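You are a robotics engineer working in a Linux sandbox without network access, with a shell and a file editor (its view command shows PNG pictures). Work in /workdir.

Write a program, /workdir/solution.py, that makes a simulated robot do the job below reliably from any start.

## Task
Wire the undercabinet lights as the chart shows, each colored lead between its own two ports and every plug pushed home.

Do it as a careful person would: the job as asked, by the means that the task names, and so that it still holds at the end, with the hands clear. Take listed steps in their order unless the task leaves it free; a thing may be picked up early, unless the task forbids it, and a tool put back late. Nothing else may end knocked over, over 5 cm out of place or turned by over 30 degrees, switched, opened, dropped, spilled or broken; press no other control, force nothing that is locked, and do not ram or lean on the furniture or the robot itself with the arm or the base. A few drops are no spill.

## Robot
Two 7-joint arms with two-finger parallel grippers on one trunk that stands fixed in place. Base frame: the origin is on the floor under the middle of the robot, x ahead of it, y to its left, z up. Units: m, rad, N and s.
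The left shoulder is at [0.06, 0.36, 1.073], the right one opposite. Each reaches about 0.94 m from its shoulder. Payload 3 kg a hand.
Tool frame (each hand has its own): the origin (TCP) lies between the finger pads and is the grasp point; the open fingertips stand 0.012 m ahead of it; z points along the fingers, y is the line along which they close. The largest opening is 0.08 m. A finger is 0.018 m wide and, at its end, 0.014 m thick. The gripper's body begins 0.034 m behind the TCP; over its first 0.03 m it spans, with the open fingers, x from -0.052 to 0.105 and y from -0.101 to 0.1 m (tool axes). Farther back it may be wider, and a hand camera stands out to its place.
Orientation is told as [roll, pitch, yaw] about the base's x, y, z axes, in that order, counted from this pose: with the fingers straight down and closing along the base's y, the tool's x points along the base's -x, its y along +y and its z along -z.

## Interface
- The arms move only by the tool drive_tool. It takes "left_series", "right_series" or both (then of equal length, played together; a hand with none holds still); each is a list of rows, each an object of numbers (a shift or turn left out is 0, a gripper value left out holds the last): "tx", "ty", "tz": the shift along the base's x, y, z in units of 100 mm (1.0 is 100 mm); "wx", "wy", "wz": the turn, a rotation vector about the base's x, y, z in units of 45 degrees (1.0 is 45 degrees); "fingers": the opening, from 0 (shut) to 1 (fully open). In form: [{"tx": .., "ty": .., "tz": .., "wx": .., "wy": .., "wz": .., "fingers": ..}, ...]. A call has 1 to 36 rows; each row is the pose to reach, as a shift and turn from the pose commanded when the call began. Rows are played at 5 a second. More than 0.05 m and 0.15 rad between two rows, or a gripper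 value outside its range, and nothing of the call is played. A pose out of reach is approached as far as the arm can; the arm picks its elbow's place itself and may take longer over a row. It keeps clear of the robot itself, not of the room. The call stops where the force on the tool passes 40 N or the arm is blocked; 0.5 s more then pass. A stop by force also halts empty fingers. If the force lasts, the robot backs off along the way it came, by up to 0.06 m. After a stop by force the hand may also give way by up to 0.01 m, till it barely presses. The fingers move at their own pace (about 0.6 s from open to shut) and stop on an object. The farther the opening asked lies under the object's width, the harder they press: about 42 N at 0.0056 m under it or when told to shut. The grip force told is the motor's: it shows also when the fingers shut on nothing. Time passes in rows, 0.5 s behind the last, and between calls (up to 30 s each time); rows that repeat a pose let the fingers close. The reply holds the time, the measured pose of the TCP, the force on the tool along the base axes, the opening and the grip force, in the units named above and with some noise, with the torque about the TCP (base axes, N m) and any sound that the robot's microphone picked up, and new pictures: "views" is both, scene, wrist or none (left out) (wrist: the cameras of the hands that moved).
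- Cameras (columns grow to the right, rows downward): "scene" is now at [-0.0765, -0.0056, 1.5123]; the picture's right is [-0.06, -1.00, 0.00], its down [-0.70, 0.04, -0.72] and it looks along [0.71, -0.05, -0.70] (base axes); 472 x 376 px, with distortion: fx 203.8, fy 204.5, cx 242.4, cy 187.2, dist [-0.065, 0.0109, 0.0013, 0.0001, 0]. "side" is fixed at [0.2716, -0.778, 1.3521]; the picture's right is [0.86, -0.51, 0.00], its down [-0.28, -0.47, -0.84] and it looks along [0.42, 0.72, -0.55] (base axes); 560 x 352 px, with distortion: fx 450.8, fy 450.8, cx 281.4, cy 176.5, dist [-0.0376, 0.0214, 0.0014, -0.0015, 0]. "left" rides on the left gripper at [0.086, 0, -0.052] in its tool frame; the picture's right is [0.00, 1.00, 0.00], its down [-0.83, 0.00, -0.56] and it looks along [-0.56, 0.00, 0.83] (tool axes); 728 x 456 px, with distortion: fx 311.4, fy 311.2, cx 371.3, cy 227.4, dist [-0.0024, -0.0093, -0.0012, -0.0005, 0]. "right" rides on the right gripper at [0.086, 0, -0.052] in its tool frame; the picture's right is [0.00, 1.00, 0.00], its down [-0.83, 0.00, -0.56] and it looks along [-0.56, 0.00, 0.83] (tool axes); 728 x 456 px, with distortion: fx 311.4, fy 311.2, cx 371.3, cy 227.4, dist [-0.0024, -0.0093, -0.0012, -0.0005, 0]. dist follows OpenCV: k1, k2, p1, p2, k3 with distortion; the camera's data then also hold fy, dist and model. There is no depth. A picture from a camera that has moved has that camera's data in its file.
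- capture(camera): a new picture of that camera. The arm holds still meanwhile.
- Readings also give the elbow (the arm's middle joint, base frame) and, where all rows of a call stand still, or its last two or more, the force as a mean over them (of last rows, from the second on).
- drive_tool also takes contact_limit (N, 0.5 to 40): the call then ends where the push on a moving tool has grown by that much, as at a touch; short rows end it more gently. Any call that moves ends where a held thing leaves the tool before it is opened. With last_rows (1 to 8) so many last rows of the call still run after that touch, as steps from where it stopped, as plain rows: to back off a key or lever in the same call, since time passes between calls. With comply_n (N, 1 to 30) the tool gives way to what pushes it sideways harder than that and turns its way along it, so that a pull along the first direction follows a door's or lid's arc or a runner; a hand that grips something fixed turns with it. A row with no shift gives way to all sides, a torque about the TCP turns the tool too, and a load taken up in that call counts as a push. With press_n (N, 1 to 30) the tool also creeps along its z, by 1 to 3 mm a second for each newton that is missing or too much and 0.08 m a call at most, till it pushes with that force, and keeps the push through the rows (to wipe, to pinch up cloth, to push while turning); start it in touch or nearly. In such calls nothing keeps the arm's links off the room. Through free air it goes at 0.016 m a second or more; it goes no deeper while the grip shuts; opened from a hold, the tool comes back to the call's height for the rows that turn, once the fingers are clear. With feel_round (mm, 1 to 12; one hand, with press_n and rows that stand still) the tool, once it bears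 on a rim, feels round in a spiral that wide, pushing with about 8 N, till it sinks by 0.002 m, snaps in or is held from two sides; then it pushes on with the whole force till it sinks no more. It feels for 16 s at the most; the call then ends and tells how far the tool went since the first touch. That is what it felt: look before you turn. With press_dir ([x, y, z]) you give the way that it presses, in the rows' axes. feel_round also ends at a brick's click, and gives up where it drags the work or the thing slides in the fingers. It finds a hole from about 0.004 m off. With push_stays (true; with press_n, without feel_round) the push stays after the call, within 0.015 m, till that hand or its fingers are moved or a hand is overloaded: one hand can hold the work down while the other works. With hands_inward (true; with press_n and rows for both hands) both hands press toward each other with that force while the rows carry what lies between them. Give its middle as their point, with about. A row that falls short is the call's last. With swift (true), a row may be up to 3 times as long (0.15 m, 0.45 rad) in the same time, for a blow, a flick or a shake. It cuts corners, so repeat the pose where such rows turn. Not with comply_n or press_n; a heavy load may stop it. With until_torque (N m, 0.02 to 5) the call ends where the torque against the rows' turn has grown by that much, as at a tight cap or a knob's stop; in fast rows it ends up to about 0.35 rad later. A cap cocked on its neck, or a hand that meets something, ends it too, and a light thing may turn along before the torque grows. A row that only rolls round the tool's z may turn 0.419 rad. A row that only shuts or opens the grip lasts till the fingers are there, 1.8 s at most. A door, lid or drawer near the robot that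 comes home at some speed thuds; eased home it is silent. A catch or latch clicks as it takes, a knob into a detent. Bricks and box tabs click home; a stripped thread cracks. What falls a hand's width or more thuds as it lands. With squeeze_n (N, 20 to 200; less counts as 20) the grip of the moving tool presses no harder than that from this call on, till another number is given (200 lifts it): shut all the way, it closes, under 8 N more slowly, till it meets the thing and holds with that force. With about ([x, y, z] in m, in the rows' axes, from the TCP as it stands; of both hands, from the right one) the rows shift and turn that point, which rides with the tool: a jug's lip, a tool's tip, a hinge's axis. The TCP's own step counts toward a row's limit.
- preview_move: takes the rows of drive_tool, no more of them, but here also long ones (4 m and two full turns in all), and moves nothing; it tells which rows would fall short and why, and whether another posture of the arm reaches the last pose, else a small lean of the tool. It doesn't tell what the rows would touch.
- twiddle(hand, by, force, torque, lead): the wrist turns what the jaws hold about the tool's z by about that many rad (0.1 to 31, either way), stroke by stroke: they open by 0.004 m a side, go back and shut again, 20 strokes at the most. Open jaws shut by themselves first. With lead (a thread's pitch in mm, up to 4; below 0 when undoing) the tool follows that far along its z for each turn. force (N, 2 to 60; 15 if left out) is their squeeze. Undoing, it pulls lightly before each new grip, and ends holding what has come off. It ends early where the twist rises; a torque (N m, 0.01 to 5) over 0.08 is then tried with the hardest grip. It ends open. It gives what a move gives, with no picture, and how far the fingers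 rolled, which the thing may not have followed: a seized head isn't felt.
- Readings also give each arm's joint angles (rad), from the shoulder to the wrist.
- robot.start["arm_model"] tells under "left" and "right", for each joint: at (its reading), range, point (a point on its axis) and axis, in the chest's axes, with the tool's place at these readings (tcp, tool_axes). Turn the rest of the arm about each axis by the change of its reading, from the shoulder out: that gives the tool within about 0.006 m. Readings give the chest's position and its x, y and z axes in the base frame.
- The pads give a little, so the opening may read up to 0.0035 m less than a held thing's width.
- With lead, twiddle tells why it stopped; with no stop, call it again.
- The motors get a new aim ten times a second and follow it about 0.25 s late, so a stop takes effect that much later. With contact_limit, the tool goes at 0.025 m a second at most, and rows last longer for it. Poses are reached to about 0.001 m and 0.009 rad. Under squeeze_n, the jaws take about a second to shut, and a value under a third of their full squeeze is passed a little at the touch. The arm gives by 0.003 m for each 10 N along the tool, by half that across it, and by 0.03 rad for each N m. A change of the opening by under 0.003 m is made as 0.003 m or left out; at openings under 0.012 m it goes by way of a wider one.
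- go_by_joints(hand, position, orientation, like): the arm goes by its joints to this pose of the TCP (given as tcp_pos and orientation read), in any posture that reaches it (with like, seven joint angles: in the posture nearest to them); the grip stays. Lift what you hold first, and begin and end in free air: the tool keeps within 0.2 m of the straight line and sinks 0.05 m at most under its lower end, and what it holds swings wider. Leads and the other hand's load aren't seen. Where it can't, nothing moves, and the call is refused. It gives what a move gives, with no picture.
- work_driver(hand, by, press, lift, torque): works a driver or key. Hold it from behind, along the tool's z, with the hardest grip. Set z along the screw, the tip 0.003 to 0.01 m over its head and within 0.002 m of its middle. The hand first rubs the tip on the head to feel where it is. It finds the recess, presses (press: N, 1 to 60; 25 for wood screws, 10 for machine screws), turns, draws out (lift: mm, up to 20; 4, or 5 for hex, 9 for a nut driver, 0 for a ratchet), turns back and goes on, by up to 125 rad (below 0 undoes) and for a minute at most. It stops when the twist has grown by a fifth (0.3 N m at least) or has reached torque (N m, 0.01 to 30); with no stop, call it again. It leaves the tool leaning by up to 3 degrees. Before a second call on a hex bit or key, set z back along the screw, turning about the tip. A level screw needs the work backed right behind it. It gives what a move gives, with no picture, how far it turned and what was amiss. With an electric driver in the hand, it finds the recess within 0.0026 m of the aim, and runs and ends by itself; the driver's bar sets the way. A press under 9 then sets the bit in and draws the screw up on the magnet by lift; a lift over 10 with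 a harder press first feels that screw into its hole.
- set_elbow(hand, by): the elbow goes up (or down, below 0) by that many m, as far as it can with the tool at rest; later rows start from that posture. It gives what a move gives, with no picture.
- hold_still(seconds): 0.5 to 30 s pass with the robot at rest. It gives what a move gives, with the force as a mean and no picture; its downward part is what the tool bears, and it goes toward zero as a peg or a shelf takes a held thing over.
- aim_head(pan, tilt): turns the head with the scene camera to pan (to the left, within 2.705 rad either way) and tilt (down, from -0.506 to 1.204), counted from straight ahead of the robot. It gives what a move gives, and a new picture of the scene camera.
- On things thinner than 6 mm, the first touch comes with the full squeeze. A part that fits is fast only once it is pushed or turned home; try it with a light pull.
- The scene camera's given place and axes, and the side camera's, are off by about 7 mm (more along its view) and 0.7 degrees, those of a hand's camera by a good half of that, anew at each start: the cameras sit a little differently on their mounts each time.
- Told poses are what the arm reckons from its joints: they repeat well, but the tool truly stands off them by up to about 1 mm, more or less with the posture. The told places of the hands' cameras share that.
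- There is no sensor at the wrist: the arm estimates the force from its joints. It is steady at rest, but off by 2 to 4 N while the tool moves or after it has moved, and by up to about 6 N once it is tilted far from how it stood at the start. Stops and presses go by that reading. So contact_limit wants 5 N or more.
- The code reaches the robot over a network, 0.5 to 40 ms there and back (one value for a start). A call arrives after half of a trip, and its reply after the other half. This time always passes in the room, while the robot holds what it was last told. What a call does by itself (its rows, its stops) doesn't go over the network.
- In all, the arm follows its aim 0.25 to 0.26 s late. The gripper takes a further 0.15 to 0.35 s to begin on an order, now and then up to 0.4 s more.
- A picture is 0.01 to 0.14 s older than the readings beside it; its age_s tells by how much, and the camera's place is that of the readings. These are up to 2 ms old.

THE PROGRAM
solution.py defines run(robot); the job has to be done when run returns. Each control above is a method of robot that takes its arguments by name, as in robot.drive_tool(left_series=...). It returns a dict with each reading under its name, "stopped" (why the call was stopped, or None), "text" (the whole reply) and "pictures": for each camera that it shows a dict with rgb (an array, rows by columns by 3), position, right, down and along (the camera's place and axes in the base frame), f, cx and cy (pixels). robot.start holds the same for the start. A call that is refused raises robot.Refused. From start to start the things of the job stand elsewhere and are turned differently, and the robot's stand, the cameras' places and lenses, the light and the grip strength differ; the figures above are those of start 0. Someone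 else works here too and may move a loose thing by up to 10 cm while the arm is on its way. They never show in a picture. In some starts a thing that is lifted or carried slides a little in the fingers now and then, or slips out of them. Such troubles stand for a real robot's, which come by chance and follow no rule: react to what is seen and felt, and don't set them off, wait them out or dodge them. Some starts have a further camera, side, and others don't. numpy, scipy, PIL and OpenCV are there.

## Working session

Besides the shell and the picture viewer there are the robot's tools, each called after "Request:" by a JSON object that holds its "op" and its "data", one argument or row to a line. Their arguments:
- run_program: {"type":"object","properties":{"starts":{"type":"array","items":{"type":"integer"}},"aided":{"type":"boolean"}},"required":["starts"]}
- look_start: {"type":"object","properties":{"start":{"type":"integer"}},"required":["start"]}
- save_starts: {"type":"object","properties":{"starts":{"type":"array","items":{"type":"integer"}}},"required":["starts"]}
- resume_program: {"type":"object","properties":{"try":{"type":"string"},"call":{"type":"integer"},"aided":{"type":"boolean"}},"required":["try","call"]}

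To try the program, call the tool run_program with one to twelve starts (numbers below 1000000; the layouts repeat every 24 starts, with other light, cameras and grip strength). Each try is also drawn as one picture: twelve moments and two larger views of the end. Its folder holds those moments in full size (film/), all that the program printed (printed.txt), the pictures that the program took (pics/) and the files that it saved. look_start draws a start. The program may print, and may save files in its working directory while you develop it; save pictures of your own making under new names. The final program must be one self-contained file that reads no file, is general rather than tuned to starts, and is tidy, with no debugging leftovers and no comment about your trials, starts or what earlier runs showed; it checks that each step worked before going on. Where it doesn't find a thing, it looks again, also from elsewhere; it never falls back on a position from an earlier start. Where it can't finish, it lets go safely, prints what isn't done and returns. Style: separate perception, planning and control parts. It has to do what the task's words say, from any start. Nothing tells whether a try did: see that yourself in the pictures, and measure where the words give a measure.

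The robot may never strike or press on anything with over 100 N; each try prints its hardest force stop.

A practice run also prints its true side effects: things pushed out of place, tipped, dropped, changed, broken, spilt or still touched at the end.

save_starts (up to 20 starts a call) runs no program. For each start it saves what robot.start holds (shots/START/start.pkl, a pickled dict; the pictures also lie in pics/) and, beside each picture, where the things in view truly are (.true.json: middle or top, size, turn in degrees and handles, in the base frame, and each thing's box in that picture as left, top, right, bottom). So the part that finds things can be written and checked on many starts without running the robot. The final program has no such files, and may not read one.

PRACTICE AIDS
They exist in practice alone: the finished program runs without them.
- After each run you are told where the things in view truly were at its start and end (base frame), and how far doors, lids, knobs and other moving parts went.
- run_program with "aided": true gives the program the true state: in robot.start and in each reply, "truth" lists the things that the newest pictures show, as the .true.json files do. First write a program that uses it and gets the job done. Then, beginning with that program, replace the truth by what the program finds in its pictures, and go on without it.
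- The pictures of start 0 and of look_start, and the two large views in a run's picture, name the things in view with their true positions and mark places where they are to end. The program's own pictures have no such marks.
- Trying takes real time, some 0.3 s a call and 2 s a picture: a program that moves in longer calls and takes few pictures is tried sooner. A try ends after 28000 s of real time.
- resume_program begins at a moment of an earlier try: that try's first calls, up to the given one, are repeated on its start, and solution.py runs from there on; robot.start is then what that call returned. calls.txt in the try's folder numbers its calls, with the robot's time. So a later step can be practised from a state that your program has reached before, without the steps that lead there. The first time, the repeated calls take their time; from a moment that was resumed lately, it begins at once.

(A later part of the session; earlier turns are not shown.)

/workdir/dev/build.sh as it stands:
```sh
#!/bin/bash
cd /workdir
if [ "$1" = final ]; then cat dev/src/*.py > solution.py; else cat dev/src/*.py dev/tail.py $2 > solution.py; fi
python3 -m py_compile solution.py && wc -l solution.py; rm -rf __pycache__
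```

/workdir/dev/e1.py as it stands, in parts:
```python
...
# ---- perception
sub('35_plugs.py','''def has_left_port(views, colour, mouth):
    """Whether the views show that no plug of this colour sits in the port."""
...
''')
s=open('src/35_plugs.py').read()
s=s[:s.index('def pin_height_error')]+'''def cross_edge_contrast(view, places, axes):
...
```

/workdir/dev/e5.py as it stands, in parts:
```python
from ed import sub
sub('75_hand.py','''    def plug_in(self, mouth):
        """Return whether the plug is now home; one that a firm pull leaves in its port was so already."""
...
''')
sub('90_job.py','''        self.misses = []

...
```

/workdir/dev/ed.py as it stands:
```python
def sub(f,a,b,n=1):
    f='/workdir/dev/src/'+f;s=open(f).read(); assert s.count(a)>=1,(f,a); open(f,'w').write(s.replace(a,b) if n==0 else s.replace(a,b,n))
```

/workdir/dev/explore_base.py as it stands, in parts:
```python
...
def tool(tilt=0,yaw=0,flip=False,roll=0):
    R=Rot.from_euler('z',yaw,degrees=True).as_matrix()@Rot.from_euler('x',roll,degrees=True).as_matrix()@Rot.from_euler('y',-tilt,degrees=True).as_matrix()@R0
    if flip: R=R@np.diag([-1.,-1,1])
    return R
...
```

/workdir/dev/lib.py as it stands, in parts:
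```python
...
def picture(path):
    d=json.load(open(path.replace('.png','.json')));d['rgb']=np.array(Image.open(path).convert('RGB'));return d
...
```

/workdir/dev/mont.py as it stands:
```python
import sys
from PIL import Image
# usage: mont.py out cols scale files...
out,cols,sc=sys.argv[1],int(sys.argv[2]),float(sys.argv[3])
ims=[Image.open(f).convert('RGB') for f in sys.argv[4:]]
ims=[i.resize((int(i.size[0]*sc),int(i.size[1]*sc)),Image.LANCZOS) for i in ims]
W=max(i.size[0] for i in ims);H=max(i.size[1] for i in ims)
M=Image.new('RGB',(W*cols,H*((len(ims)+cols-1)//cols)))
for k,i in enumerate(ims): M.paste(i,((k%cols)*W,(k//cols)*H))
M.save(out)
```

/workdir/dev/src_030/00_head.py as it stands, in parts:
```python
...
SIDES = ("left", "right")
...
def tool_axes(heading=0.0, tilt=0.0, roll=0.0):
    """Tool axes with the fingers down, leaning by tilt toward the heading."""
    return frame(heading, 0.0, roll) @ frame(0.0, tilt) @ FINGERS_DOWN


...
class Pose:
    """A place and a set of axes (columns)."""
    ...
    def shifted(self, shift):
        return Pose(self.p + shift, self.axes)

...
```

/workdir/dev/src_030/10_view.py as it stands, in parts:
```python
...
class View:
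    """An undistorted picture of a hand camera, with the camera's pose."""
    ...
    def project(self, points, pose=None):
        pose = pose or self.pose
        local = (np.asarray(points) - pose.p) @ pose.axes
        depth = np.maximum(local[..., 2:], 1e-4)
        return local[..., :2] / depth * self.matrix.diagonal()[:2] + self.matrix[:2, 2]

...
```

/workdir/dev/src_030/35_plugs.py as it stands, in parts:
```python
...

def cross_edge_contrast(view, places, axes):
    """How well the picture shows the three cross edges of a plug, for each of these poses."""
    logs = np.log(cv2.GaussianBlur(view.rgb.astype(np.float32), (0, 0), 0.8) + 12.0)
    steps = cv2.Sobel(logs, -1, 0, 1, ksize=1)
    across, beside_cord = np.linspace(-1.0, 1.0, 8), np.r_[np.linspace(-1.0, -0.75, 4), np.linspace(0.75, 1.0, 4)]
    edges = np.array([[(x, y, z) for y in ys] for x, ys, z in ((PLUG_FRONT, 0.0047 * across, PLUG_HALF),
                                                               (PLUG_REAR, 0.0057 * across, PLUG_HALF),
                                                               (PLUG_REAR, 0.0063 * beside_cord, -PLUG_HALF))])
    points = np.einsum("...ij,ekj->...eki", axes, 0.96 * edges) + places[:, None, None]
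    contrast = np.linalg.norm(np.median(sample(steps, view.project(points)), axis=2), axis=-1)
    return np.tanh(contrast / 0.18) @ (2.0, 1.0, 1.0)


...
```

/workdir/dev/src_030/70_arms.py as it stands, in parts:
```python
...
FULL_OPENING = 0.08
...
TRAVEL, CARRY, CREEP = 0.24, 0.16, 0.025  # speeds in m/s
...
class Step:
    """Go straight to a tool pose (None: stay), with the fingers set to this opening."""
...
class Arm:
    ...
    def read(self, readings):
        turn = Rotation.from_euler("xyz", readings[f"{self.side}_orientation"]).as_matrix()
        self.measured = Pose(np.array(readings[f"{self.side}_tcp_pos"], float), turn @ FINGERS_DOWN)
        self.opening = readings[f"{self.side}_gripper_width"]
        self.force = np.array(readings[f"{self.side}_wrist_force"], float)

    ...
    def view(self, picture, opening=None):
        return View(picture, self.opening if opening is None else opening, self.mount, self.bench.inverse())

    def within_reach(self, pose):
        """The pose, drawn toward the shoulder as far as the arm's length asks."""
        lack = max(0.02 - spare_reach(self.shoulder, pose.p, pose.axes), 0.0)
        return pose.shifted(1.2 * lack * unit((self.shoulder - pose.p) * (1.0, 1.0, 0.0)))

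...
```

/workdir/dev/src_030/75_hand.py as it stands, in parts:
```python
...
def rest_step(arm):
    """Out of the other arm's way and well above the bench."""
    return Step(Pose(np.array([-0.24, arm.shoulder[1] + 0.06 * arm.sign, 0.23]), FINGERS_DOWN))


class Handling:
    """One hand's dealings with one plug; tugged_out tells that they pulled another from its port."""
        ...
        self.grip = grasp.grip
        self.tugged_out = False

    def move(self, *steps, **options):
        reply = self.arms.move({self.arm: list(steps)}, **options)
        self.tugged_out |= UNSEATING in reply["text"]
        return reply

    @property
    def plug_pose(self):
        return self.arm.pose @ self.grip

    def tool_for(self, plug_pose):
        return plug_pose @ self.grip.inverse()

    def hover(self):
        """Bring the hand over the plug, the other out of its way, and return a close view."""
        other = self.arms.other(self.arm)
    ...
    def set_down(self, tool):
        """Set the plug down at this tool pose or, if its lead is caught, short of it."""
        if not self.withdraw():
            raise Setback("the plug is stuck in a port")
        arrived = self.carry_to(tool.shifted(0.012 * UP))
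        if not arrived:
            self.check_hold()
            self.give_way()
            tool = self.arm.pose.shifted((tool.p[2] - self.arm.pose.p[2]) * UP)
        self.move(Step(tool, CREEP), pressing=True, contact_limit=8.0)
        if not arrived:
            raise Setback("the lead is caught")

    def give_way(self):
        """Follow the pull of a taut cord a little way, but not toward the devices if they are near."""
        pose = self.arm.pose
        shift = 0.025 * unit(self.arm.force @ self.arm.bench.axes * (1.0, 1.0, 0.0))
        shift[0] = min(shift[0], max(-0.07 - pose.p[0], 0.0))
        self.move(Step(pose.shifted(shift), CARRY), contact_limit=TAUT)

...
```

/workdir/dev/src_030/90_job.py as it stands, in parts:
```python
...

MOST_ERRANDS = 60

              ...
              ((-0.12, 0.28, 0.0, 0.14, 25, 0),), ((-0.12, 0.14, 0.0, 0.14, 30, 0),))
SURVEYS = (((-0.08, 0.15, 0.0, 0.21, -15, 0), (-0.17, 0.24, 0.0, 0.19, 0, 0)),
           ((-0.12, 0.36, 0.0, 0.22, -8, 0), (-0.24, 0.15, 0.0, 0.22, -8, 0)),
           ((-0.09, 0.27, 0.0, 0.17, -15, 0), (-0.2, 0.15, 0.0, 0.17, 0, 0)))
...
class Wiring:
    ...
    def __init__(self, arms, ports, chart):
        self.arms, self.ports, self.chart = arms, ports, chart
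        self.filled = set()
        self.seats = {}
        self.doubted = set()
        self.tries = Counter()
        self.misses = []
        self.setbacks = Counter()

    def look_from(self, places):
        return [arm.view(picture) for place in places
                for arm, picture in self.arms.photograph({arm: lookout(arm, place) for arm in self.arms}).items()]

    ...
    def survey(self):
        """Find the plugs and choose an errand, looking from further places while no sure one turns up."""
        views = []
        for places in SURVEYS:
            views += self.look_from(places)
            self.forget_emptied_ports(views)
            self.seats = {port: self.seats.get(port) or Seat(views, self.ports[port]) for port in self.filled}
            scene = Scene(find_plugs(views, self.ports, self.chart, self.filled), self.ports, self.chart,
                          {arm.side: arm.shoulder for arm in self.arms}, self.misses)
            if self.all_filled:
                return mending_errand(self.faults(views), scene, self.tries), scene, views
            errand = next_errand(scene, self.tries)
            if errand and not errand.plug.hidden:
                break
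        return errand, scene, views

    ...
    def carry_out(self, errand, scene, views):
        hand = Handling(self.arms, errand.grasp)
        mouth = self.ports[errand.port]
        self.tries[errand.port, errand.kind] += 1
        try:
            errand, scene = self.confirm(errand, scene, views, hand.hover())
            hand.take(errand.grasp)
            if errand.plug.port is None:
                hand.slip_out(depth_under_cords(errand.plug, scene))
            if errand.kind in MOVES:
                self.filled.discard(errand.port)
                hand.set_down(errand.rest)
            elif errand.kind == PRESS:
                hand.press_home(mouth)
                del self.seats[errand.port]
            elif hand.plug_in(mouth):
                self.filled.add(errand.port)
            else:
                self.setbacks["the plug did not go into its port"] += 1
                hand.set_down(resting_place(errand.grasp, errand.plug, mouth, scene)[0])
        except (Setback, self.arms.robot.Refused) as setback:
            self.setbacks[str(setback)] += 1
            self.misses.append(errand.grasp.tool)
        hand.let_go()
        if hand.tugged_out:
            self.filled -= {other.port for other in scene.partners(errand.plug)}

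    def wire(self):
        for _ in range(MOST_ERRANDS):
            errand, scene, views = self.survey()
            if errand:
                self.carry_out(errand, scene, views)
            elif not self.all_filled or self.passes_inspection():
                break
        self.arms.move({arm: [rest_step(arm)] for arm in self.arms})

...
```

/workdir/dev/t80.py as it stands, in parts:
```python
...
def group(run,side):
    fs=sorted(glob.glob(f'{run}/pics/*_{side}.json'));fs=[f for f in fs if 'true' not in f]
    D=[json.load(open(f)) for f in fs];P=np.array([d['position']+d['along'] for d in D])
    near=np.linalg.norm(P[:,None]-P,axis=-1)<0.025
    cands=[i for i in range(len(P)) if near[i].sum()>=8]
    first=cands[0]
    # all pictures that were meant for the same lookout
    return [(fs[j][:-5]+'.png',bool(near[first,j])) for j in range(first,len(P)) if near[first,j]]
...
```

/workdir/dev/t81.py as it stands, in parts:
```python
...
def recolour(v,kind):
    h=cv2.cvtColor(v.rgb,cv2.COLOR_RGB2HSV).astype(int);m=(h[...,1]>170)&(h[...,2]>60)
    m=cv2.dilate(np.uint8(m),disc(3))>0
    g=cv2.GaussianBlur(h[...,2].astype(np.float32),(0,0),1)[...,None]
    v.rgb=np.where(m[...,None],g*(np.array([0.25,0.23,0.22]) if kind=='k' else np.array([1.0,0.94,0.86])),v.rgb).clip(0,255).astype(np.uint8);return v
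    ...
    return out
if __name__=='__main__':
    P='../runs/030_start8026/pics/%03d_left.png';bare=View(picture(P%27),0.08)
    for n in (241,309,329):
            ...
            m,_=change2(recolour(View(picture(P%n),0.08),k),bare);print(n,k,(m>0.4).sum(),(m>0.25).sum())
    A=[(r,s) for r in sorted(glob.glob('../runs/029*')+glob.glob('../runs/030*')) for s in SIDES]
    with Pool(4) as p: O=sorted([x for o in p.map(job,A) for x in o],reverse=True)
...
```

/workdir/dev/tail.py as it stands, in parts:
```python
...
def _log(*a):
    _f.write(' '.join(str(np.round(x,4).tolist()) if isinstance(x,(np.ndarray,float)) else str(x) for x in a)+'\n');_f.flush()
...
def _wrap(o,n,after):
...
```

View /workdir/v/a.png

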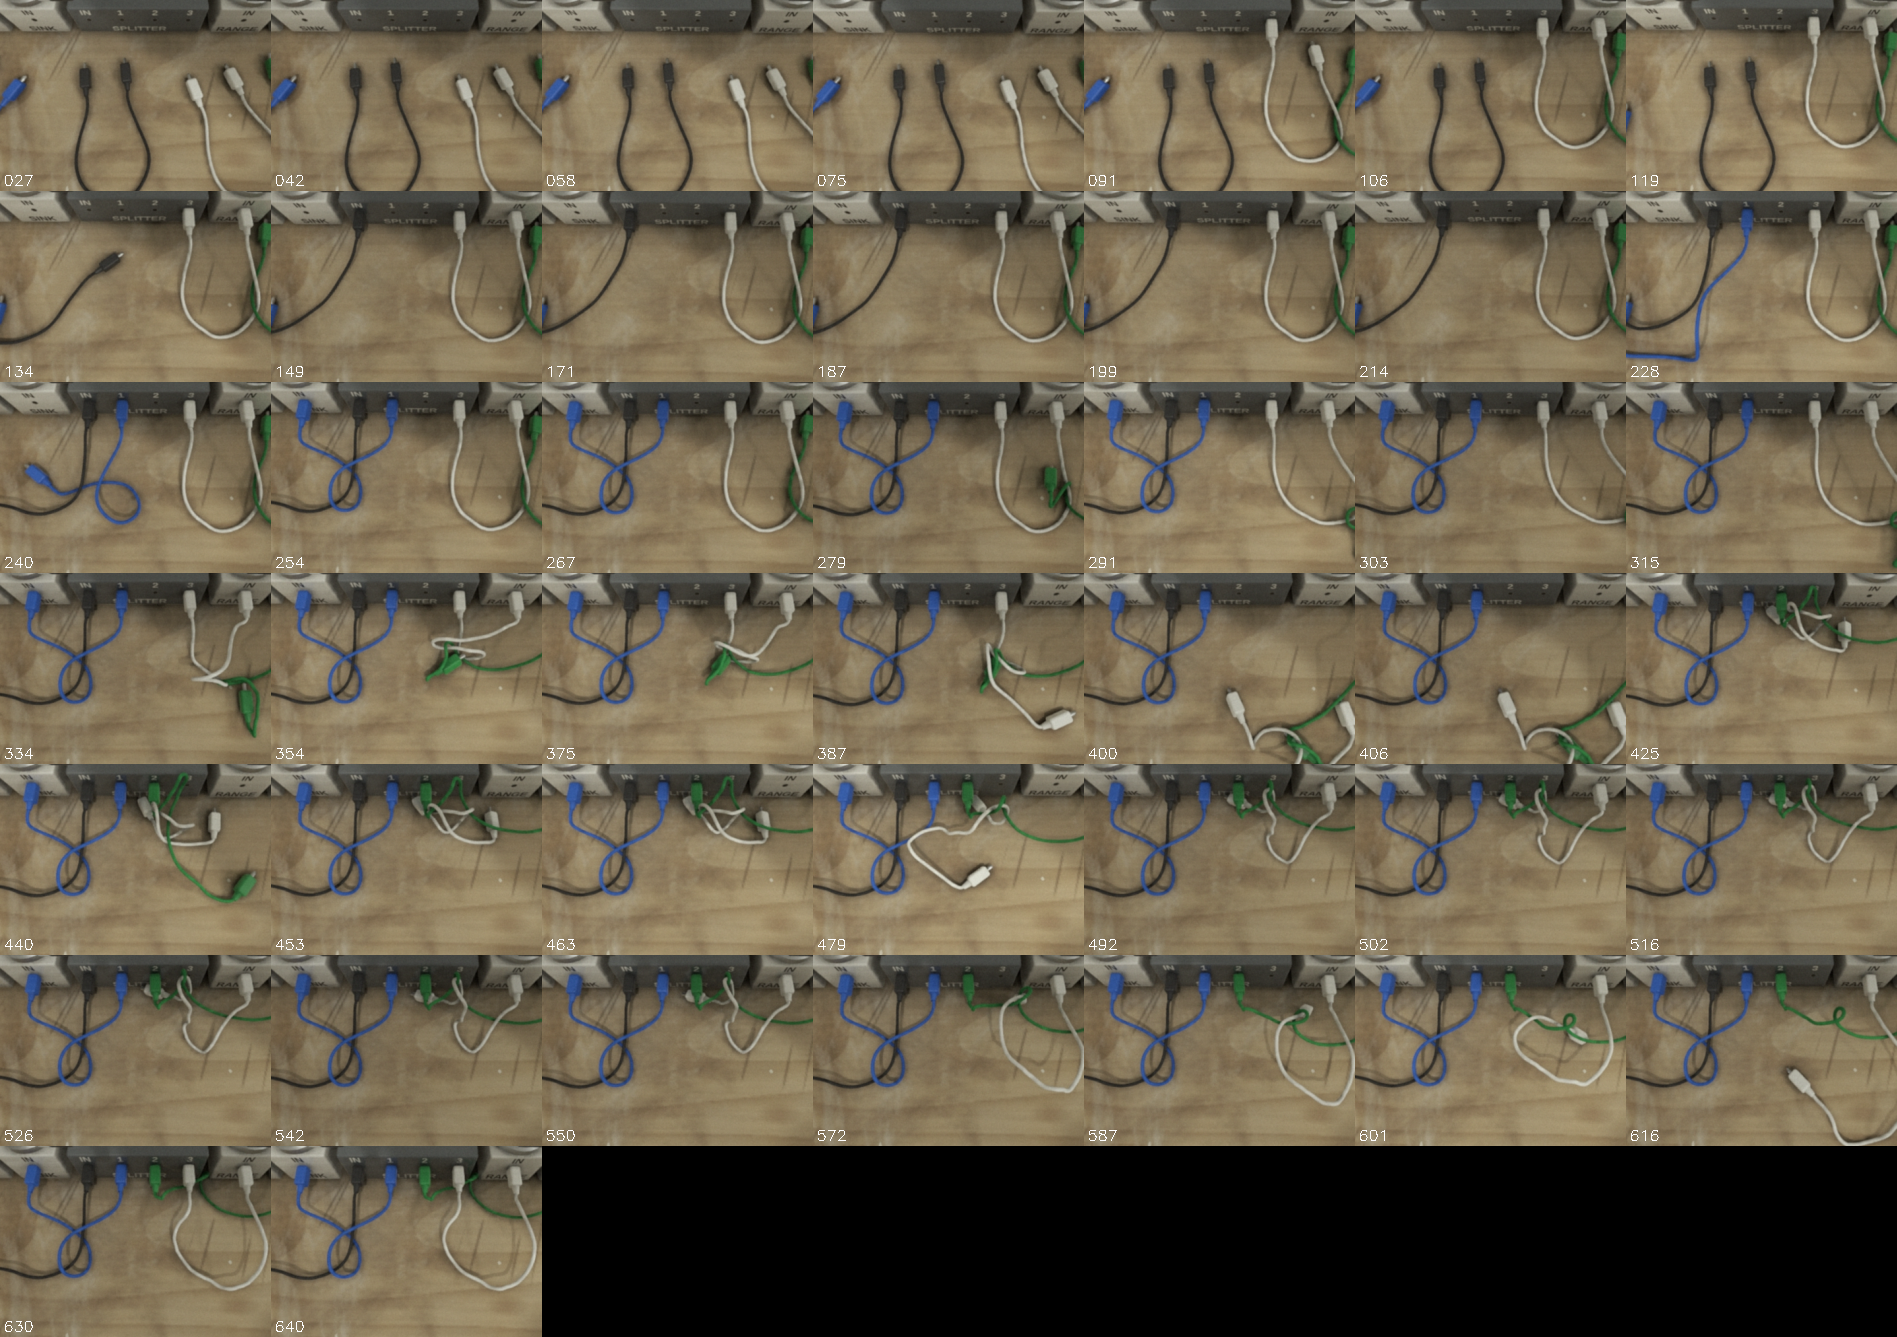

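```bash
cd /workdir/dev; cat > e6.py <<'E'
from ed import sub
sub('35_plugs.py','''def cross_edge_contrast(view, places, axes):''','''def hangs_on_fingers(view, earlier):
    """Whether a lead hangs on the hand: a change since an earlier view from there, too narrow for a shadow."""

    def disc(size):
        return cv2.getStructuringElement(cv2.MORPH_ELLIPSE, (size, size))

    now, before = (cv2.GaussianBlur(np.log(each.rgb.astype(np.float32) + 20.0), (0, 0), 1.0)
                   for each in (view, earlier))
    change = now - np.clip(now, cv2.erode(before, disc(9)), cv2.dilate(before, disc(9)))
    ridges = np.maximum(*(cv2.morphologyEx(change, kind, disc(29)) for kind in (cv2.MORPH_TOPHAT, cv2.MORPH_BLACKHAT)))
    narrow = cv2.erode(np.minimum(ridges, abs(change)).max(-1), disc(5)) > 0.4
    at_fingers = cv2.erode(view.clear, np.ones((1, 41))) < 0.5
    pads = int(view.project(np.zeros(3), view.CAMERA_IN_TOOL @ view.mount)[1])
    return (narrow & at_fingers)[pads - 20:-25, 25:-25].sum() > 450


def cross_edge_contrast(view, places, axes):''')
sub('75_hand.py','''                return
            self.give_way()
''','''                return
            self.give_way()

    def shed(self, finger):
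        """Lower a lead that hangs on the left (1) or right (-1) finger, and slide that finger from under it."""
        other = self.arms.other(self.arm)
        low = Pose(np.array([-0.14, self.grasp.tool.p[1], 0.085]), tool_axes(roll=finger * np.pi / 4))
        self.arms.move({other: [rest_step(other)]})
        self.move(*(Step(self.arm.within_reach(pose), CARRY, FULL_OPENING)
                    for pose in (low, low.shifted((0.0, 0.05 * finger, 0.105)))))
''')
sub('90_job.py','MOST_ERRANDS = 60','MOST_ERRANDS = 80')
sub('90_job.py','''SURVEYS = (((-0.08, 0.15, 0.0, 0.21, -15, 0), (-0.17, 0.24, 0.0, 0.19, 0, 0)),
''','''FIRST_LOOK = ((-0.08, 0.15, 0.0, 0.21, -15, 0),)
SURVEYS = (((-0.17, 0.24, 0.0, 0.19, 0, 0),),
''')
sub('90_job.py','''        self.setbacks = Counter()

''','''        self.setbacks = Counter()
        self.last_hand = None
        self.first_views = None

''')
sub('90_job.py','''    @property
    def all_filled(self):''','''    def first_look(self):
        """The first views of a survey, once a lead that has stayed on the last hand at work is laid down."""
        views = self.look_from(FIRST_LOOK)
        if self.last_hand:
            k = SIDES.index(self.last_hand.arm.side)
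            for finger in (1, -1, 1, -1):
                if not hangs_on_fingers(views[k], self.first_views[k]):
                    break
                self.setbacks["a lead hung on a finger"] += 1
                self.last_hand.shed(finger)
                views = self.look_from(FIRST_LOOK)
        self.first_views = views
        return list(views)

    @property
    def all_filled(self):''')
sub('90_job.py','''        views = []
        for places in SURVEYS:''','''        views = self.first_look()
        for places in SURVEYS:''')
sub('90_job.py','''        hand = Handling(self.arms, errand.grasp)
''','''        hand = self.last_hand = Handling(self.arms, errand.grasp)
''')
sub('90_job.py','''            errand, scene, views = self.survey()
            if errand:''','''            errand, scene, views = self.survey()
            if not errand and not self.all_filled:
                errand, scene, views = self.survey()
            if errand:''')
E
python e6.py; cat > t83.py <<'E'
from t81 import *
import inspect
src=open('src/35_plugs.py').read();a=src.index('def hangs_on_fingers');exec(src[a:src.index('def cross_edge_contrast')].replace('.sum() > 450','.sum()').replace('hangs_on_fingers','score'))
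def job(a):
    run,side=a;G=group(run,side);out=[];prev=View(picture(G[0][0]),0.08)
    for f,_ in G[1:]:
        v=View(picture(f),0.08);s=int(score(v,prev));out.append((s,f[8:]))
        if s<450: prev=v
    return out
if __name__=='__main__':
    P='../runs/030_start8026/pics/%03d_left.png';bare=View(picture(P%229),0.08)
    for n in (241,292,309,329): print(n,score(View(picture(P%n),0.08),bare),[score(recolour(View(picture(P%n),0.08),k),bare) for k in 'kw'])
    for f in ('033_start8026/pics/320','034_start8026/pics/342','035_start8026/pics/319','035_start8026/pics/322','036_start8026/pics/341','031_start8026/pics/248','032_start8026/pics/301'):
        L=lambda:View(picture(f'../runs/{f}_left.png'),0.08);print(f,score(L(),bare),[score(recolour(L(),k),bare) for k in 'kw'])
    A=[(r,s) for r in sorted(glob.glob('../runs/029*')+glob.glob('../runs/030*')) for s in SIDES]
    with Pool(4) as p: O=sorted([x for o in p.map(job,A) for x in o],reverse=True)
    print(*O[:10],sep='\n')
E
python t83.py; awk 'length>120' src/*.py
```

```text
241 1711 [np.int64(815), np.int64(793)]
292 3829 [np.int64(3839), np.int64(2857)]
309 2245 [np.int64(2381), np.int64(236)]
329 935 [np.int64(1056), np.int64(480)]
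033_start8026/pics/320 908 [np.int64(201), np.int64(730)]
034_start8026/pics/342 1130 [np.int64(1124), np.int64(593)]
035_start8026/pics/319 668 [np.int64(938), np.int64(228)]
035_start8026/pics/322 0 [np.int64(0), np.int64(0)]
036_start8026/pics/341 0 [np.int64(0), np.int64(0)]
031_start8026/pics/248 0 [np.int64(0), np.int64(0)]
032_start8026/pics/301 0 [np.int64(0), np.int64(0)]
(2224, '030_start8026/pics/309_left.png')
(1711, '030_start8026/pics/241_left.png')
(733, '030_start8026/pics/329_left.png')
(217, '030_start8018/pics/118_right.png')
(56, '030_start8018/pics/128_right.png')
(1, '030_start8024/pics/233_right.png')
(0, '030_start8027/pics/241_right.png')
(0, '030_start8027/pics/241_left.png')
(0, '030_start8027/pics/227_right.png')
(0, '030_start8027/pics/227_left.png')
```

```bash
cd /workdir/dev; python mont.py ../v/a.png 2 1 ../runs/030_start8018/pics/118_right.png ../runs/030_start8018/pics/128_right.png
```

```text
(no output)
```

View /workdir/v/a.png

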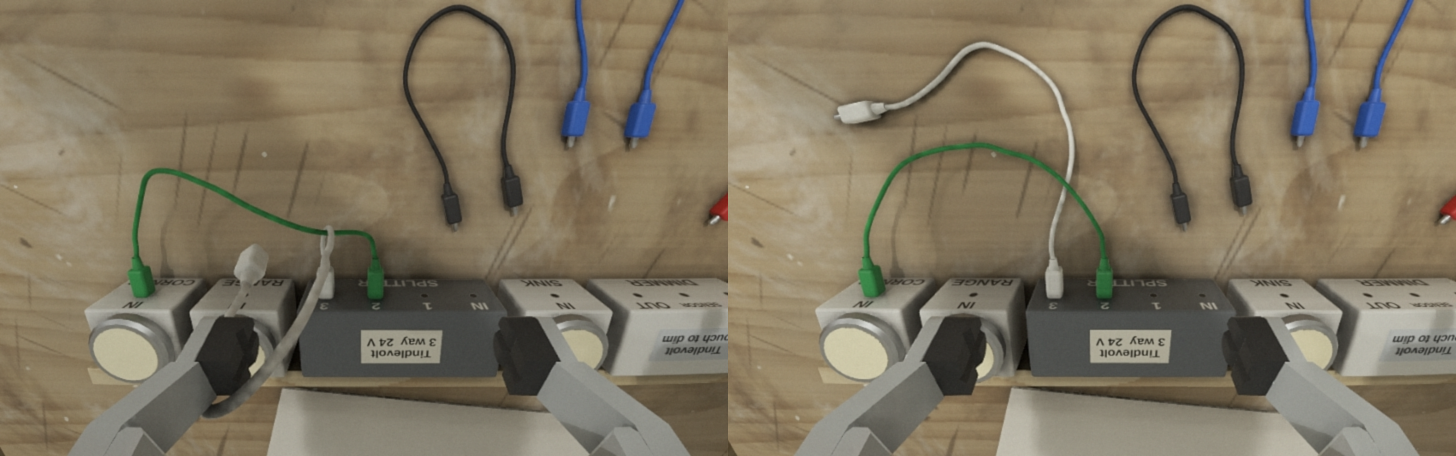

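```bash
cd /workdir/dev; sed -i 's/\.sum() > 450/.sum() > 80/' src/35_plugs.py; cat >> tail.py <<'E'
_wrap(Handling,'shed',lambda r,t,h,f:_log(' SHED',f))
E
cat ov.sh; cat short.py | head -30; ./build.sh
```

```text
#!/bin/bash
# compact overview of runs
for d in "$@"; do echo "== $d"; grep -v '^  #' $d/log.txt | grep -v ^SURVEY | python3 -c "
import sys,re
o=[]
for l in sys.stdin:
    m=re.match(r' confirm cpu \S+ (\w+)->(\d+) (\w)\w+ (WIRE|SHIFT|TOW|PRESS|UNPLUG).*cost (\S+).*tilt (\S+) tw (\S+)',l)
    if m: o.append('%s%s%s%s:%.1f'%(m[1][:3],m[2],m[3],'' if m[4]=='WIRE' else '/'+m[4][0],float(m[5])))
    elif l.startswith(' PUSH ok'): o[-1]+='+'
    elif l.startswith('ports'): o.append('ports '+' '.join(l.split()[-2:]))
    elif l.startswith(('calibrated',' PRESS')): pass
    else: o.append('<'+l.strip()[:110]+'>')
print(' '.join(o))"; echo "   feel: $(grep -c press_n $d/log.txt) thud: $(grep -c thud $d/log.txt) hidden: $(grep ^SURVEY $d/log.txt | grep -c "\['") wide: $(grep ^SURVEY $d/log.txt | grep -vc 'views 4')"; done
MOST_ERRANDS=2
2083 solution.py
```

Request:
{"op": "run_program", "data": {
  "starts": [8026,8018,7008,7018]
}}

```text
start 8026: the program ran to its end; ended at 603 s after 270 calls; force stops 3, the hardest at 45 N; side effects: none; picture: runs/037_start8026/film.png
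truly, at the start (base frame, m): yellow lead middle [0.641, 0.447, 0.743]; yellow plug middle [0.733, 0.411, 0.747], turned -128.0 degrees; yellow plug middle [0.699, 0.367, 0.747], turned -128.0 degrees; red lead middle [0.675, 0.164, 0.743]; red plug middle [0.746, 0.233, 0.747], turned -62.0 degrees; red plug middle [0.772, 0.184, 0.747], turned -62.0 degrees; blue lead middle [0.621, 0.079, 0.744]; blue plug middle [0.694, 0.151, 0.748], turned -59.0 degrees; blue plug middle [0.715, 0.099, 0.747], turned -61.0 degrees; black lead middle [0.622, 0.008, 0.745]; black plug middle [0.721, -0.008, 0.747], turned -114.0 degrees; black plug middle [0.696, -0.056, 0.747], turned -115.0 degrees; white lead middle [0.613, -0.127, 0.743]; white plug middle [0.71, -0.115, 0.747], turned -97.0 degrees; white plug middle [0.704, -0.17, 0.747], turned -102.0 degrees; green lead middle [0.572, -0.221, 0.743]
truly, at the end (base frame, m): yellow lead middle [0.7, 0.252, 0.763]; yellow plug middle [0.786, 0.305, 0.775], turned -90.0 degrees; yellow plug middle [0.786, 0.195, 0.775], turned -90.0 degrees; red lead middle [0.694, 0.305, 0.756]; red plug middle [0.786, 0.375, 0.775], turned -90.0 degrees; red plug middle [0.786, 0.24, 0.775], turned -90.0 degrees; blue lead middle [0.698, 0.03, 0.759]; blue plug middle [0.786, 0.072, 0.775], turned -90.0 degrees; blue plug middle [0.786, -0.049, 0.775], turned -90.0 degrees; black lead middle [0.697, 0.064, 0.757]; black plug middle [0.786, 0.149, 0.775], turned -89.0 degrees; black plug middle [0.786, -0.004, 0.775], turned -90.0 degrees; white lead middle [0.692, -0.175, 0.757]; white plug middle [0.786, -0.139, 0.775], turned -90.0 degrees; white plug middle [0.786, -0.214, 0.775], turned -90.0 degrees; green lead middle [0.703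, -0.2, 0.763]
All plugs are home. On the way: the plug did not go into its port (3), the plug is stuck in a port (1), the fingers do not hold the plug (1).

start 8018: the program ran to its end; ended at 537 s after 236 calls; force stops 1, the hardest at 44 N; side effects: none; picture: runs/037_start8018/film.png
truly, at the start (base frame, m): yellow lead middle [0.606, 0.381, 0.743]; yellow plug middle [0.703, 0.395, 0.747], turned -98.0 degrees; yellow plug middle [0.695, 0.339, 0.747], turned -98.0 degrees; red lead middle [0.65, 0.297, 0.743]; red plug middle [0.753, 0.286, 0.747], turned -126.0 degrees; red plug middle [0.721, 0.241, 0.747], turned -126.0 degrees; blue lead middle [0.55, 0.104, 0.742]; blue plug middle [0.646, 0.131, 0.747], turned -91.0 degrees; blue plug middle [0.645, 0.075, 0.747], turned -91.0 degrees; black lead middle [0.624, -0.024, 0.743]; black plug middle [0.707, 0.03, 0.747], turned -73.0 degrees; black plug middle [0.723, -0.024, 0.747], turned -73.0 degrees; white lead middle [0.585, -0.122, 0.743]; white plug middle [0.679, -0.091, 0.747], turned -89.0 degrees; white plug middle [0.681, -0.147, 0.747], turned -89.0 degrees; green lead middle [0.575, -0.28, 0.743]
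truly, at the end (base frame, m): yellow lead middle [0.693, 0.251, 0.756]; yellow plug middle [0.786, 0.305, 0.775], turned -90.0 degrees; yellow plug middle [0.786, 0.195, 0.774], turned -90.0 degrees; red lead middle [0.696, 0.292, 0.756]; red plug middle [0.785, 0.374, 0.774], turned -89.0 degrees; red plug middle [0.786, 0.24, 0.775], turned -90.0 degrees; blue lead middle [0.693, 0.012, 0.757]; blue plug middle [0.786, 0.072, 0.775], turned -90.0 degrees; blue plug middle [0.786, -0.049, 0.775], turned -90.0 degrees; black lead middle [0.695, 0.071, 0.757]; black plug middle [0.785, 0.15, 0.774], turned -90.0 degrees; black plug middle [0.786, -0.004, 0.775], turned -90.0 degrees; white lead middle [0.692, -0.176, 0.757]; white plug middle [0.786, -0.139, 0.775], turned -90.0 degrees; white plug middle [0.786, -0.214, 0.775], turned -90.0 degrees; green lead middle [0.703, -0.2, 0.762]
All plugs are home. On the way: the plug is harder to take than it seemed (1).

start 7008: the program ran to its end; ended at 739 s after 312 calls; force stops 3, the hardest at 44 N; side effects: none; picture: runs/037_start7008/film.png
truly, at the start (base frame, m): yellow lead middle [0.532, 0.249, 0.74]; yellow plug middle [0.628, 0.227, 0.747], turned -119.0 degrees; yellow plug middle [0.601, 0.179, 0.747], turned -119.0 degrees; red lead middle [0.562, 0.1, 0.742]; red plug middle [0.658, 0.126, 0.747], turned -91.0 degrees; red plug middle [0.657, 0.07, 0.747], turned -91.0 degrees; blue lead middle [0.663, -0.023, 0.743]; blue plug middle [0.752, 0.021, 0.747], turned -80.0 degrees; blue plug middle [0.762, -0.034, 0.747], turned -80.0 degrees; black lead middle [0.659, -0.168, 0.743]; black plug middle [0.743, -0.116, 0.747], turned -74.0 degrees; black plug middle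 [0.758, -0.17, 0.747], turned -74.0 degrees; white lead middle [0.688, -0.334, 0.743]; white plug middle [0.75, -0.252, 0.747], turned -58.0 degrees; white plug middle [0.779, -0.299, 0.747], turned -58.0 degrees; green lead middle [0.534, -0.31, 0.741]
truly, at the end (base frame, m): yellow lead middle [0.717, 0.107, 0.765]; yellow plug middle [0.786, 0.045, 0.775], turned -91.0 degrees; yellow plug middle [0.785, 0.155, 0.776], turned -90.0 degrees; red lead middle [0.694, 0.158, 0.756]; red plug middle [0.786, 0.225, 0.775], turned -90.0 degrees; red plug middle [0.786, 0.09, 0.775], turned -91.0 degrees; blue lead middle [0.693, -0.138, 0.757]; blue plug middle [0.786, -0.078, 0.775], turned -90.0 degrees; blue plug middle [0.786, -0.199, 0.775], turned -90.0 degrees; black lead middle [0.695, -0.079, 0.759]; black plug middle [0.786, 0.0, 0.776], turned -90.0 degrees; black plug middle [0.786, -0.154, 0.775], turned -90.0 degrees; white lead middle [0.691, -0.335, 0.757]; white plug middle [0.786, -0.289, 0.775], turned -90.0 degrees; white plug middle [0.786, -0.364, 0.775], turned -90.0 degrees; green lead middle [0.703, -0.353, 0.763]
All plugs are home. On the way: the plug is harder to take than it seemed (1), the fingers do not hold the plug (4), a lead hung on a finger (1), something was heard to fall (1).

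start 7018: the program ran to its end; ended at 494 s after 220 calls; force stops 0; side effects: none; picture: runs/037_start7018/film.png
truly, at the start (base frame, m): yellow lead middle [0.641, 0.447, 0.743]; yellow plug middle [0.733, 0.411, 0.747], turned -128.0 degrees; yellow plug middle [0.699, 0.367, 0.747], turned -128.0 degrees; red lead middle [0.675, 0.164, 0.743]; red plug middle [0.746, 0.233, 0.747], turned -62.0 degrees; red plug middle [0.772, 0.184, 0.747], turned -62.0 degrees; blue lead middle [0.621, 0.079, 0.744]; blue plug middle [0.694, 0.151, 0.748], turned -59.0 degrees; blue plug middle [0.715, 0.099, 0.747], turned -61.0 degrees; black lead middle [0.622, 0.008, 0.745]; black plug middle [0.721, -0.008, 0.747], turned -114.0 degrees; black plug middle [0.696, -0.056, 0.747], turned -115.0 degrees; white lead middle [0.613, -0.127, 0.743]; white plug middle [0.71, -0.115, 0.747], turned -97.0 degrees; white plug middle [0.704, -0.17, 0.747], turned -102.0 degrees; green lead middle [0.572, -0.221, 0.743]
truly, at the end (base frame, m): yellow lead middle [0.694, 0.249, 0.758]; yellow plug middle [0.786, 0.305, 0.776], turned -90.0 degrees; yellow plug middle [0.786, 0.195, 0.775], turned -90.0 degrees; red lead middle [0.694, 0.306, 0.757]; red plug middle [0.786, 0.375, 0.775], turned -90.0 degrees; red plug middle [0.786, 0.24, 0.775], turned -90.0 degrees; blue lead middle [0.698, 0.036, 0.761]; blue plug middle [0.786, 0.072, 0.775], turned -90.0 degrees; blue plug middle [0.785, -0.048, 0.775], turned -92.0 degrees; black lead middle [0.697, 0.067, 0.757]; black plug middle [0.786, 0.149, 0.775], turned -89.0 degrees; black plug middle [0.786, -0.004, 0.775], turned -90.0 degrees; white lead middle [0.692, -0.174, 0.757]; white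 plug middle [0.786, -0.139, 0.775], turned -90.0 degrees; white plug middle [0.786, -0.214, 0.775], turned -90.0 degrees; green lead middle [0.703, -0.2, 0.763]
All plugs are home. On the way: something was heard to fall (1).
```

```bash
cd /workdir/dev; ./ov.sh ../runs/037*; for r in 7008 7018; do grep -B9 -A1 thud ../runs/037_start$r/log.txt | cut -c1-230; echo; done; cat t75.py; python t75.py 037
```

```text
== ../runs/037_start7008
ports 0.0348 ryrykbkbgwwg yel1l/S:2.3 red0l:0.3+ red2l:0.3+ gre11r:0.3 <SLIP 11>+ bla6r:0.4+ blu7r:0.5+ blu5r:1.1+ bla4r:1.1 <PIN -5.1>+ yel3l:0.4+ <!! confirm Setback the plug is harder to take than it seemed> yel1r/S:5.5 <SLIP 29> yel1l/S:4.0 <!! take Setback the fingers do not hold the plug> yel1l/S:3.3 <!! take Setback the fingers do not hold the plug> <SHED 1> yel1l/T:6.1 <!! take Setback the fingers do not hold the plug> bla4r/U:12.0 whi10r:1.4 <!! take Setback the fingers do not hold the plug> whi9r/S:2.8 whi10r:0.3+ whi9r:0.3+ gre8r/S:4.6 gre8r:0.3+ yel1l/T:6.1 yel1l:0.5+ bla4r:0.6 <PIN -1.7>+ <INSPECT [0.0, -0.5, -1.0, 0.3, -2.3, 0.0, -0.3, 0.0, 0.0, 0.5, 0.5, -1.0]> <END 738.6>
   feel: 2 thud: 1 hidden: 6 wide: 1
== ../runs/037_start7018
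ports 0.0345 ryrykbkbgwwg whi9r:0.3+ gre11r:0.3+ gre8r:0.3+ whi10r:0.3+ red0l:0.4+ yel3l/S:2.6 <SLIP 14> red2l:0.9 <PIN 1.8>+ bla4l:0.3+ bla6r:0.6+ blu7r:0.6+ blu5l/S:4.7 blu5l:2.5 <PIN 8.8>+ <AFRESH> yel3l:0.3+ yel1l/S:6.2 yel1l:0.4+ <INSPECT [0.4, 0.4, 0.1, -0.6, -0.9, -0.4, -4.4, 1.9, 0.9, -0.1, 0.4, -1.1]> <END 493.6>
   feel: 1 thud: 1 hidden: 0 wide: 0
== ../runs/037_start8018
ports 0.0345 ryrykbkbgwwg gre11r:0.3+ whi10r/S:2.2 whi9r:0.3+ gre8r/S:2.8 bla6r:0.6+ blu7r:0.5+ blu5l:0.4+ bla4l:0.9+ red0l:0.8+ red2l:0.5+ <!! confirm Setback the plug is harder to take than it seemed> yel3l/S:3.7 yel1l:0.7+ yel3l:2.1 <PIN 4.0>+ <AFRESH> whi10r/S:3.4 whi10r:0.3+ gre8r:0.3+ <INSPECT [0.1, 0.1, -0.4, -0.6, -0.6, -0.1, -5.1, -0.9, 0.1, 0.4, 0.6, 0.4]> <END 537.1>
   feel: 1 thud: 0 hidden: 0 wide: 0
== ../runs/037_start8026
ports 0.0345 ryrykbkbgwwg whi9r:0.3+ gre11r:0.3+ gre8r:0.3+ whi10r:0.3+ red0l:0.4+ yel3l/S:2.6 <SLIP 13> red2l:0.9 <PIN -4.6> <PUSH FAILED [-10.2, 191.4, 36.3] h0 r-0> <STUCK> <!! set_down Setback the plug is stuck in a port> bla4l:0.3+ bla6r:0.6+ red2l:0.4+ blu7r:0.6+ blu5l:3.2+ yel3l:0.3+ yel1l/S:6.0 yel1l:3.6 <!! take Setback the fingers do not hold the plug> yel1l:0.5 <PIN -13.3> <PUSH FAILED [-6.8, 256.9, 29.3] h-0 r-1> yel1l:0.9 <PIN 4.6> <PUSH FAILED [-16.3, 256.8, 33.8] h-0 r-1> yel1l:0.6 <PIN 6.7>+ <AFRESH> <INSPECT [-0.3, 0.3, -0.5, 0.5, -1.3, -1.5, -3.0, 0.5, 0.5, -1.0, 0.5, 0.3]> <END 603.1>
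   feel: 3 thud: 0 hidden: 0 wide: 0
  #169 capture t 398.0 [] {'camera': 'left'}  
 confirm cpu 0.3 yellow->1 left SHIFT [-95.0, 270.2, 16.8] h-0 r-23 cost 3.30 plug [-118.0, 225.2, 15.8] h97 r-23 open 21 tilt 24 tw -10 grip [-36.3, -0.7, 10.0]
  #170 drive_tool t 403.0 [('l', 21)]  ([0.6832, 0.0759, 0.8015], [-2.0, 1.0, 0.0], 0.021)  
  #171 drive_tool t 404.9 [('l', 7)] {'contact_limit': 10.0} ([0.6833, 0.0768, 0.766], [-1.0, 1.0, 1.0], 0.021)  
  #172 drive_tool t 406.0 [('l', 1)]  ([0.6833, 0.0768, 0.766], [-1.0, 1.0, 1.0], 0.0)  
!! take Setback the fingers do not hold the plug
  #173 drive_tool t 407.3 [('l', 2)]  ([0.6832, 0.0768, 0.7669], [-0.0, 1.0, 1.0], 0.024)  
  #174 drive_tool t 411.6 [('l', 3)] {'contact_limit': 14.0} ([0.6833, 0.0758, 0.8612], [-2.0, 2.0, 0.0], 0.024)  
  #175 drive_tool t 414.5 [('l', 12), ('r', 12)] {'views': 'wrist'}  
  #176 drive_tool t 417.0 [('r', 5)]  ([0.5605, -0.4185, 0.9694], [-2.0, 0.0, 1.0], 0.0798)  ['heard: thud']
  #177 drive_tool t 419.5 [('l', 10)]  ([0.6593, 0.1254, 0.9305], [-2.0, -1.0, 1.0], 0.0798)  

  #153 capture t 338.8 [] {'camera': 'left'}  
 confirm cpu 0.3 blue->5 left SHIFT [-95.0, 46.8, 10.1] h60 r-11 cost 4.67 plug [-121.3, 196.8, 9.1] h88 r-11 open 21 tilt 3 tw -10 grip [37.8, 0.5, -1.0]
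  #154 drive_tool t 340.2 [('l', 3)]  ([0.6797, 0.2165, 0.7885], [-1.0, 0.0, 1.0], 0.021)  
  #155 drive_tool t 342.1 [('l', 7)] {'contact_limit': 10.0} ([0.679, 0.2119, 0.7536], [0.0, 1.0, 1.0], 0.021)  
  #156 drive_tool t 343.2 [('l', 1)]  ([0.6778, 0.2119, 0.7539], [1.0, 0.0, 1.0], 0.0028)  
  #157 drive_tool t 353.5 [('l', 9)] {'contact_limit': 14.0} ([0.6875, 0.0654, 0.7668], [0.0, 1.0, 2.0], 0.0028)  
  #158 drive_tool t 354.6 [('l', 3)] {'contact_limit': 8.0} ([0.6877, 0.0662, 0.7547], [0.0, -0.0, 2.0], 0.0028)  
  #159 drive_tool t 355.7 [('l', 2)]  ([0.6876, 0.0663, 0.7547], [0.0, -0.0, 3.0], 0.0238)  
  #160 drive_tool t 360.4 [('l', 4)] {'contact_limit': 14.0} ([0.6939, 0.0797, 0.8598], [-0.0, -0.0, 0.0], 0.0238)  
  #161 drive_tool t 364.2 [('l', 16), ('r', 16)] {'views': 'wrist'}  ['heard: thud']
  #162 drive_tool t 365.7 [('l', 4), ('r', 4)] {'views': 'wrist'}  

from lib import *
import re
t=[]
for d in sorted(glob.glob('../runs/%s*'%sys.argv[1])):
    n=os.path.basename(d);R=Run(n);txt=open(R.dir+'/log.txt').read()
    op={int(m[1]):float(m[2]) for m in re.finditer(r'#(\d+) drive_tool.*, ([\d.]+)\)',txt)}
    prev=True
    for i,e in R.of('push'):
        l=R.L[i-1];assert l['kind']=='line'
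        if not e['ok'] or e['call']-l['call']>2:
            v=R.view(l['view']);tk=R.L[i-2];T=Pose(*l['tool']);P0=T@Pose(*tk['grip']);P1=T@Pose(*l['grip'])
            im=crop_overlay(v,P0,0.035,330)[::-1,::-1].copy()
            cv2.putText(im,'%s %d %s'%(n[-4:],l['call'],'ok' if e['ok'] else 'FAIL'),(5,20),0,0.6,(255,255,255),1)
            cv2.putText(im,'w%.1f dz%.1f'%(1000*op.get(l['call']-1,0),1000*(P1.p[2]-P0.p[2])),(5,320),0,0.6,(255,255,255),1);t.append(im)
save(grid(t,5))
```

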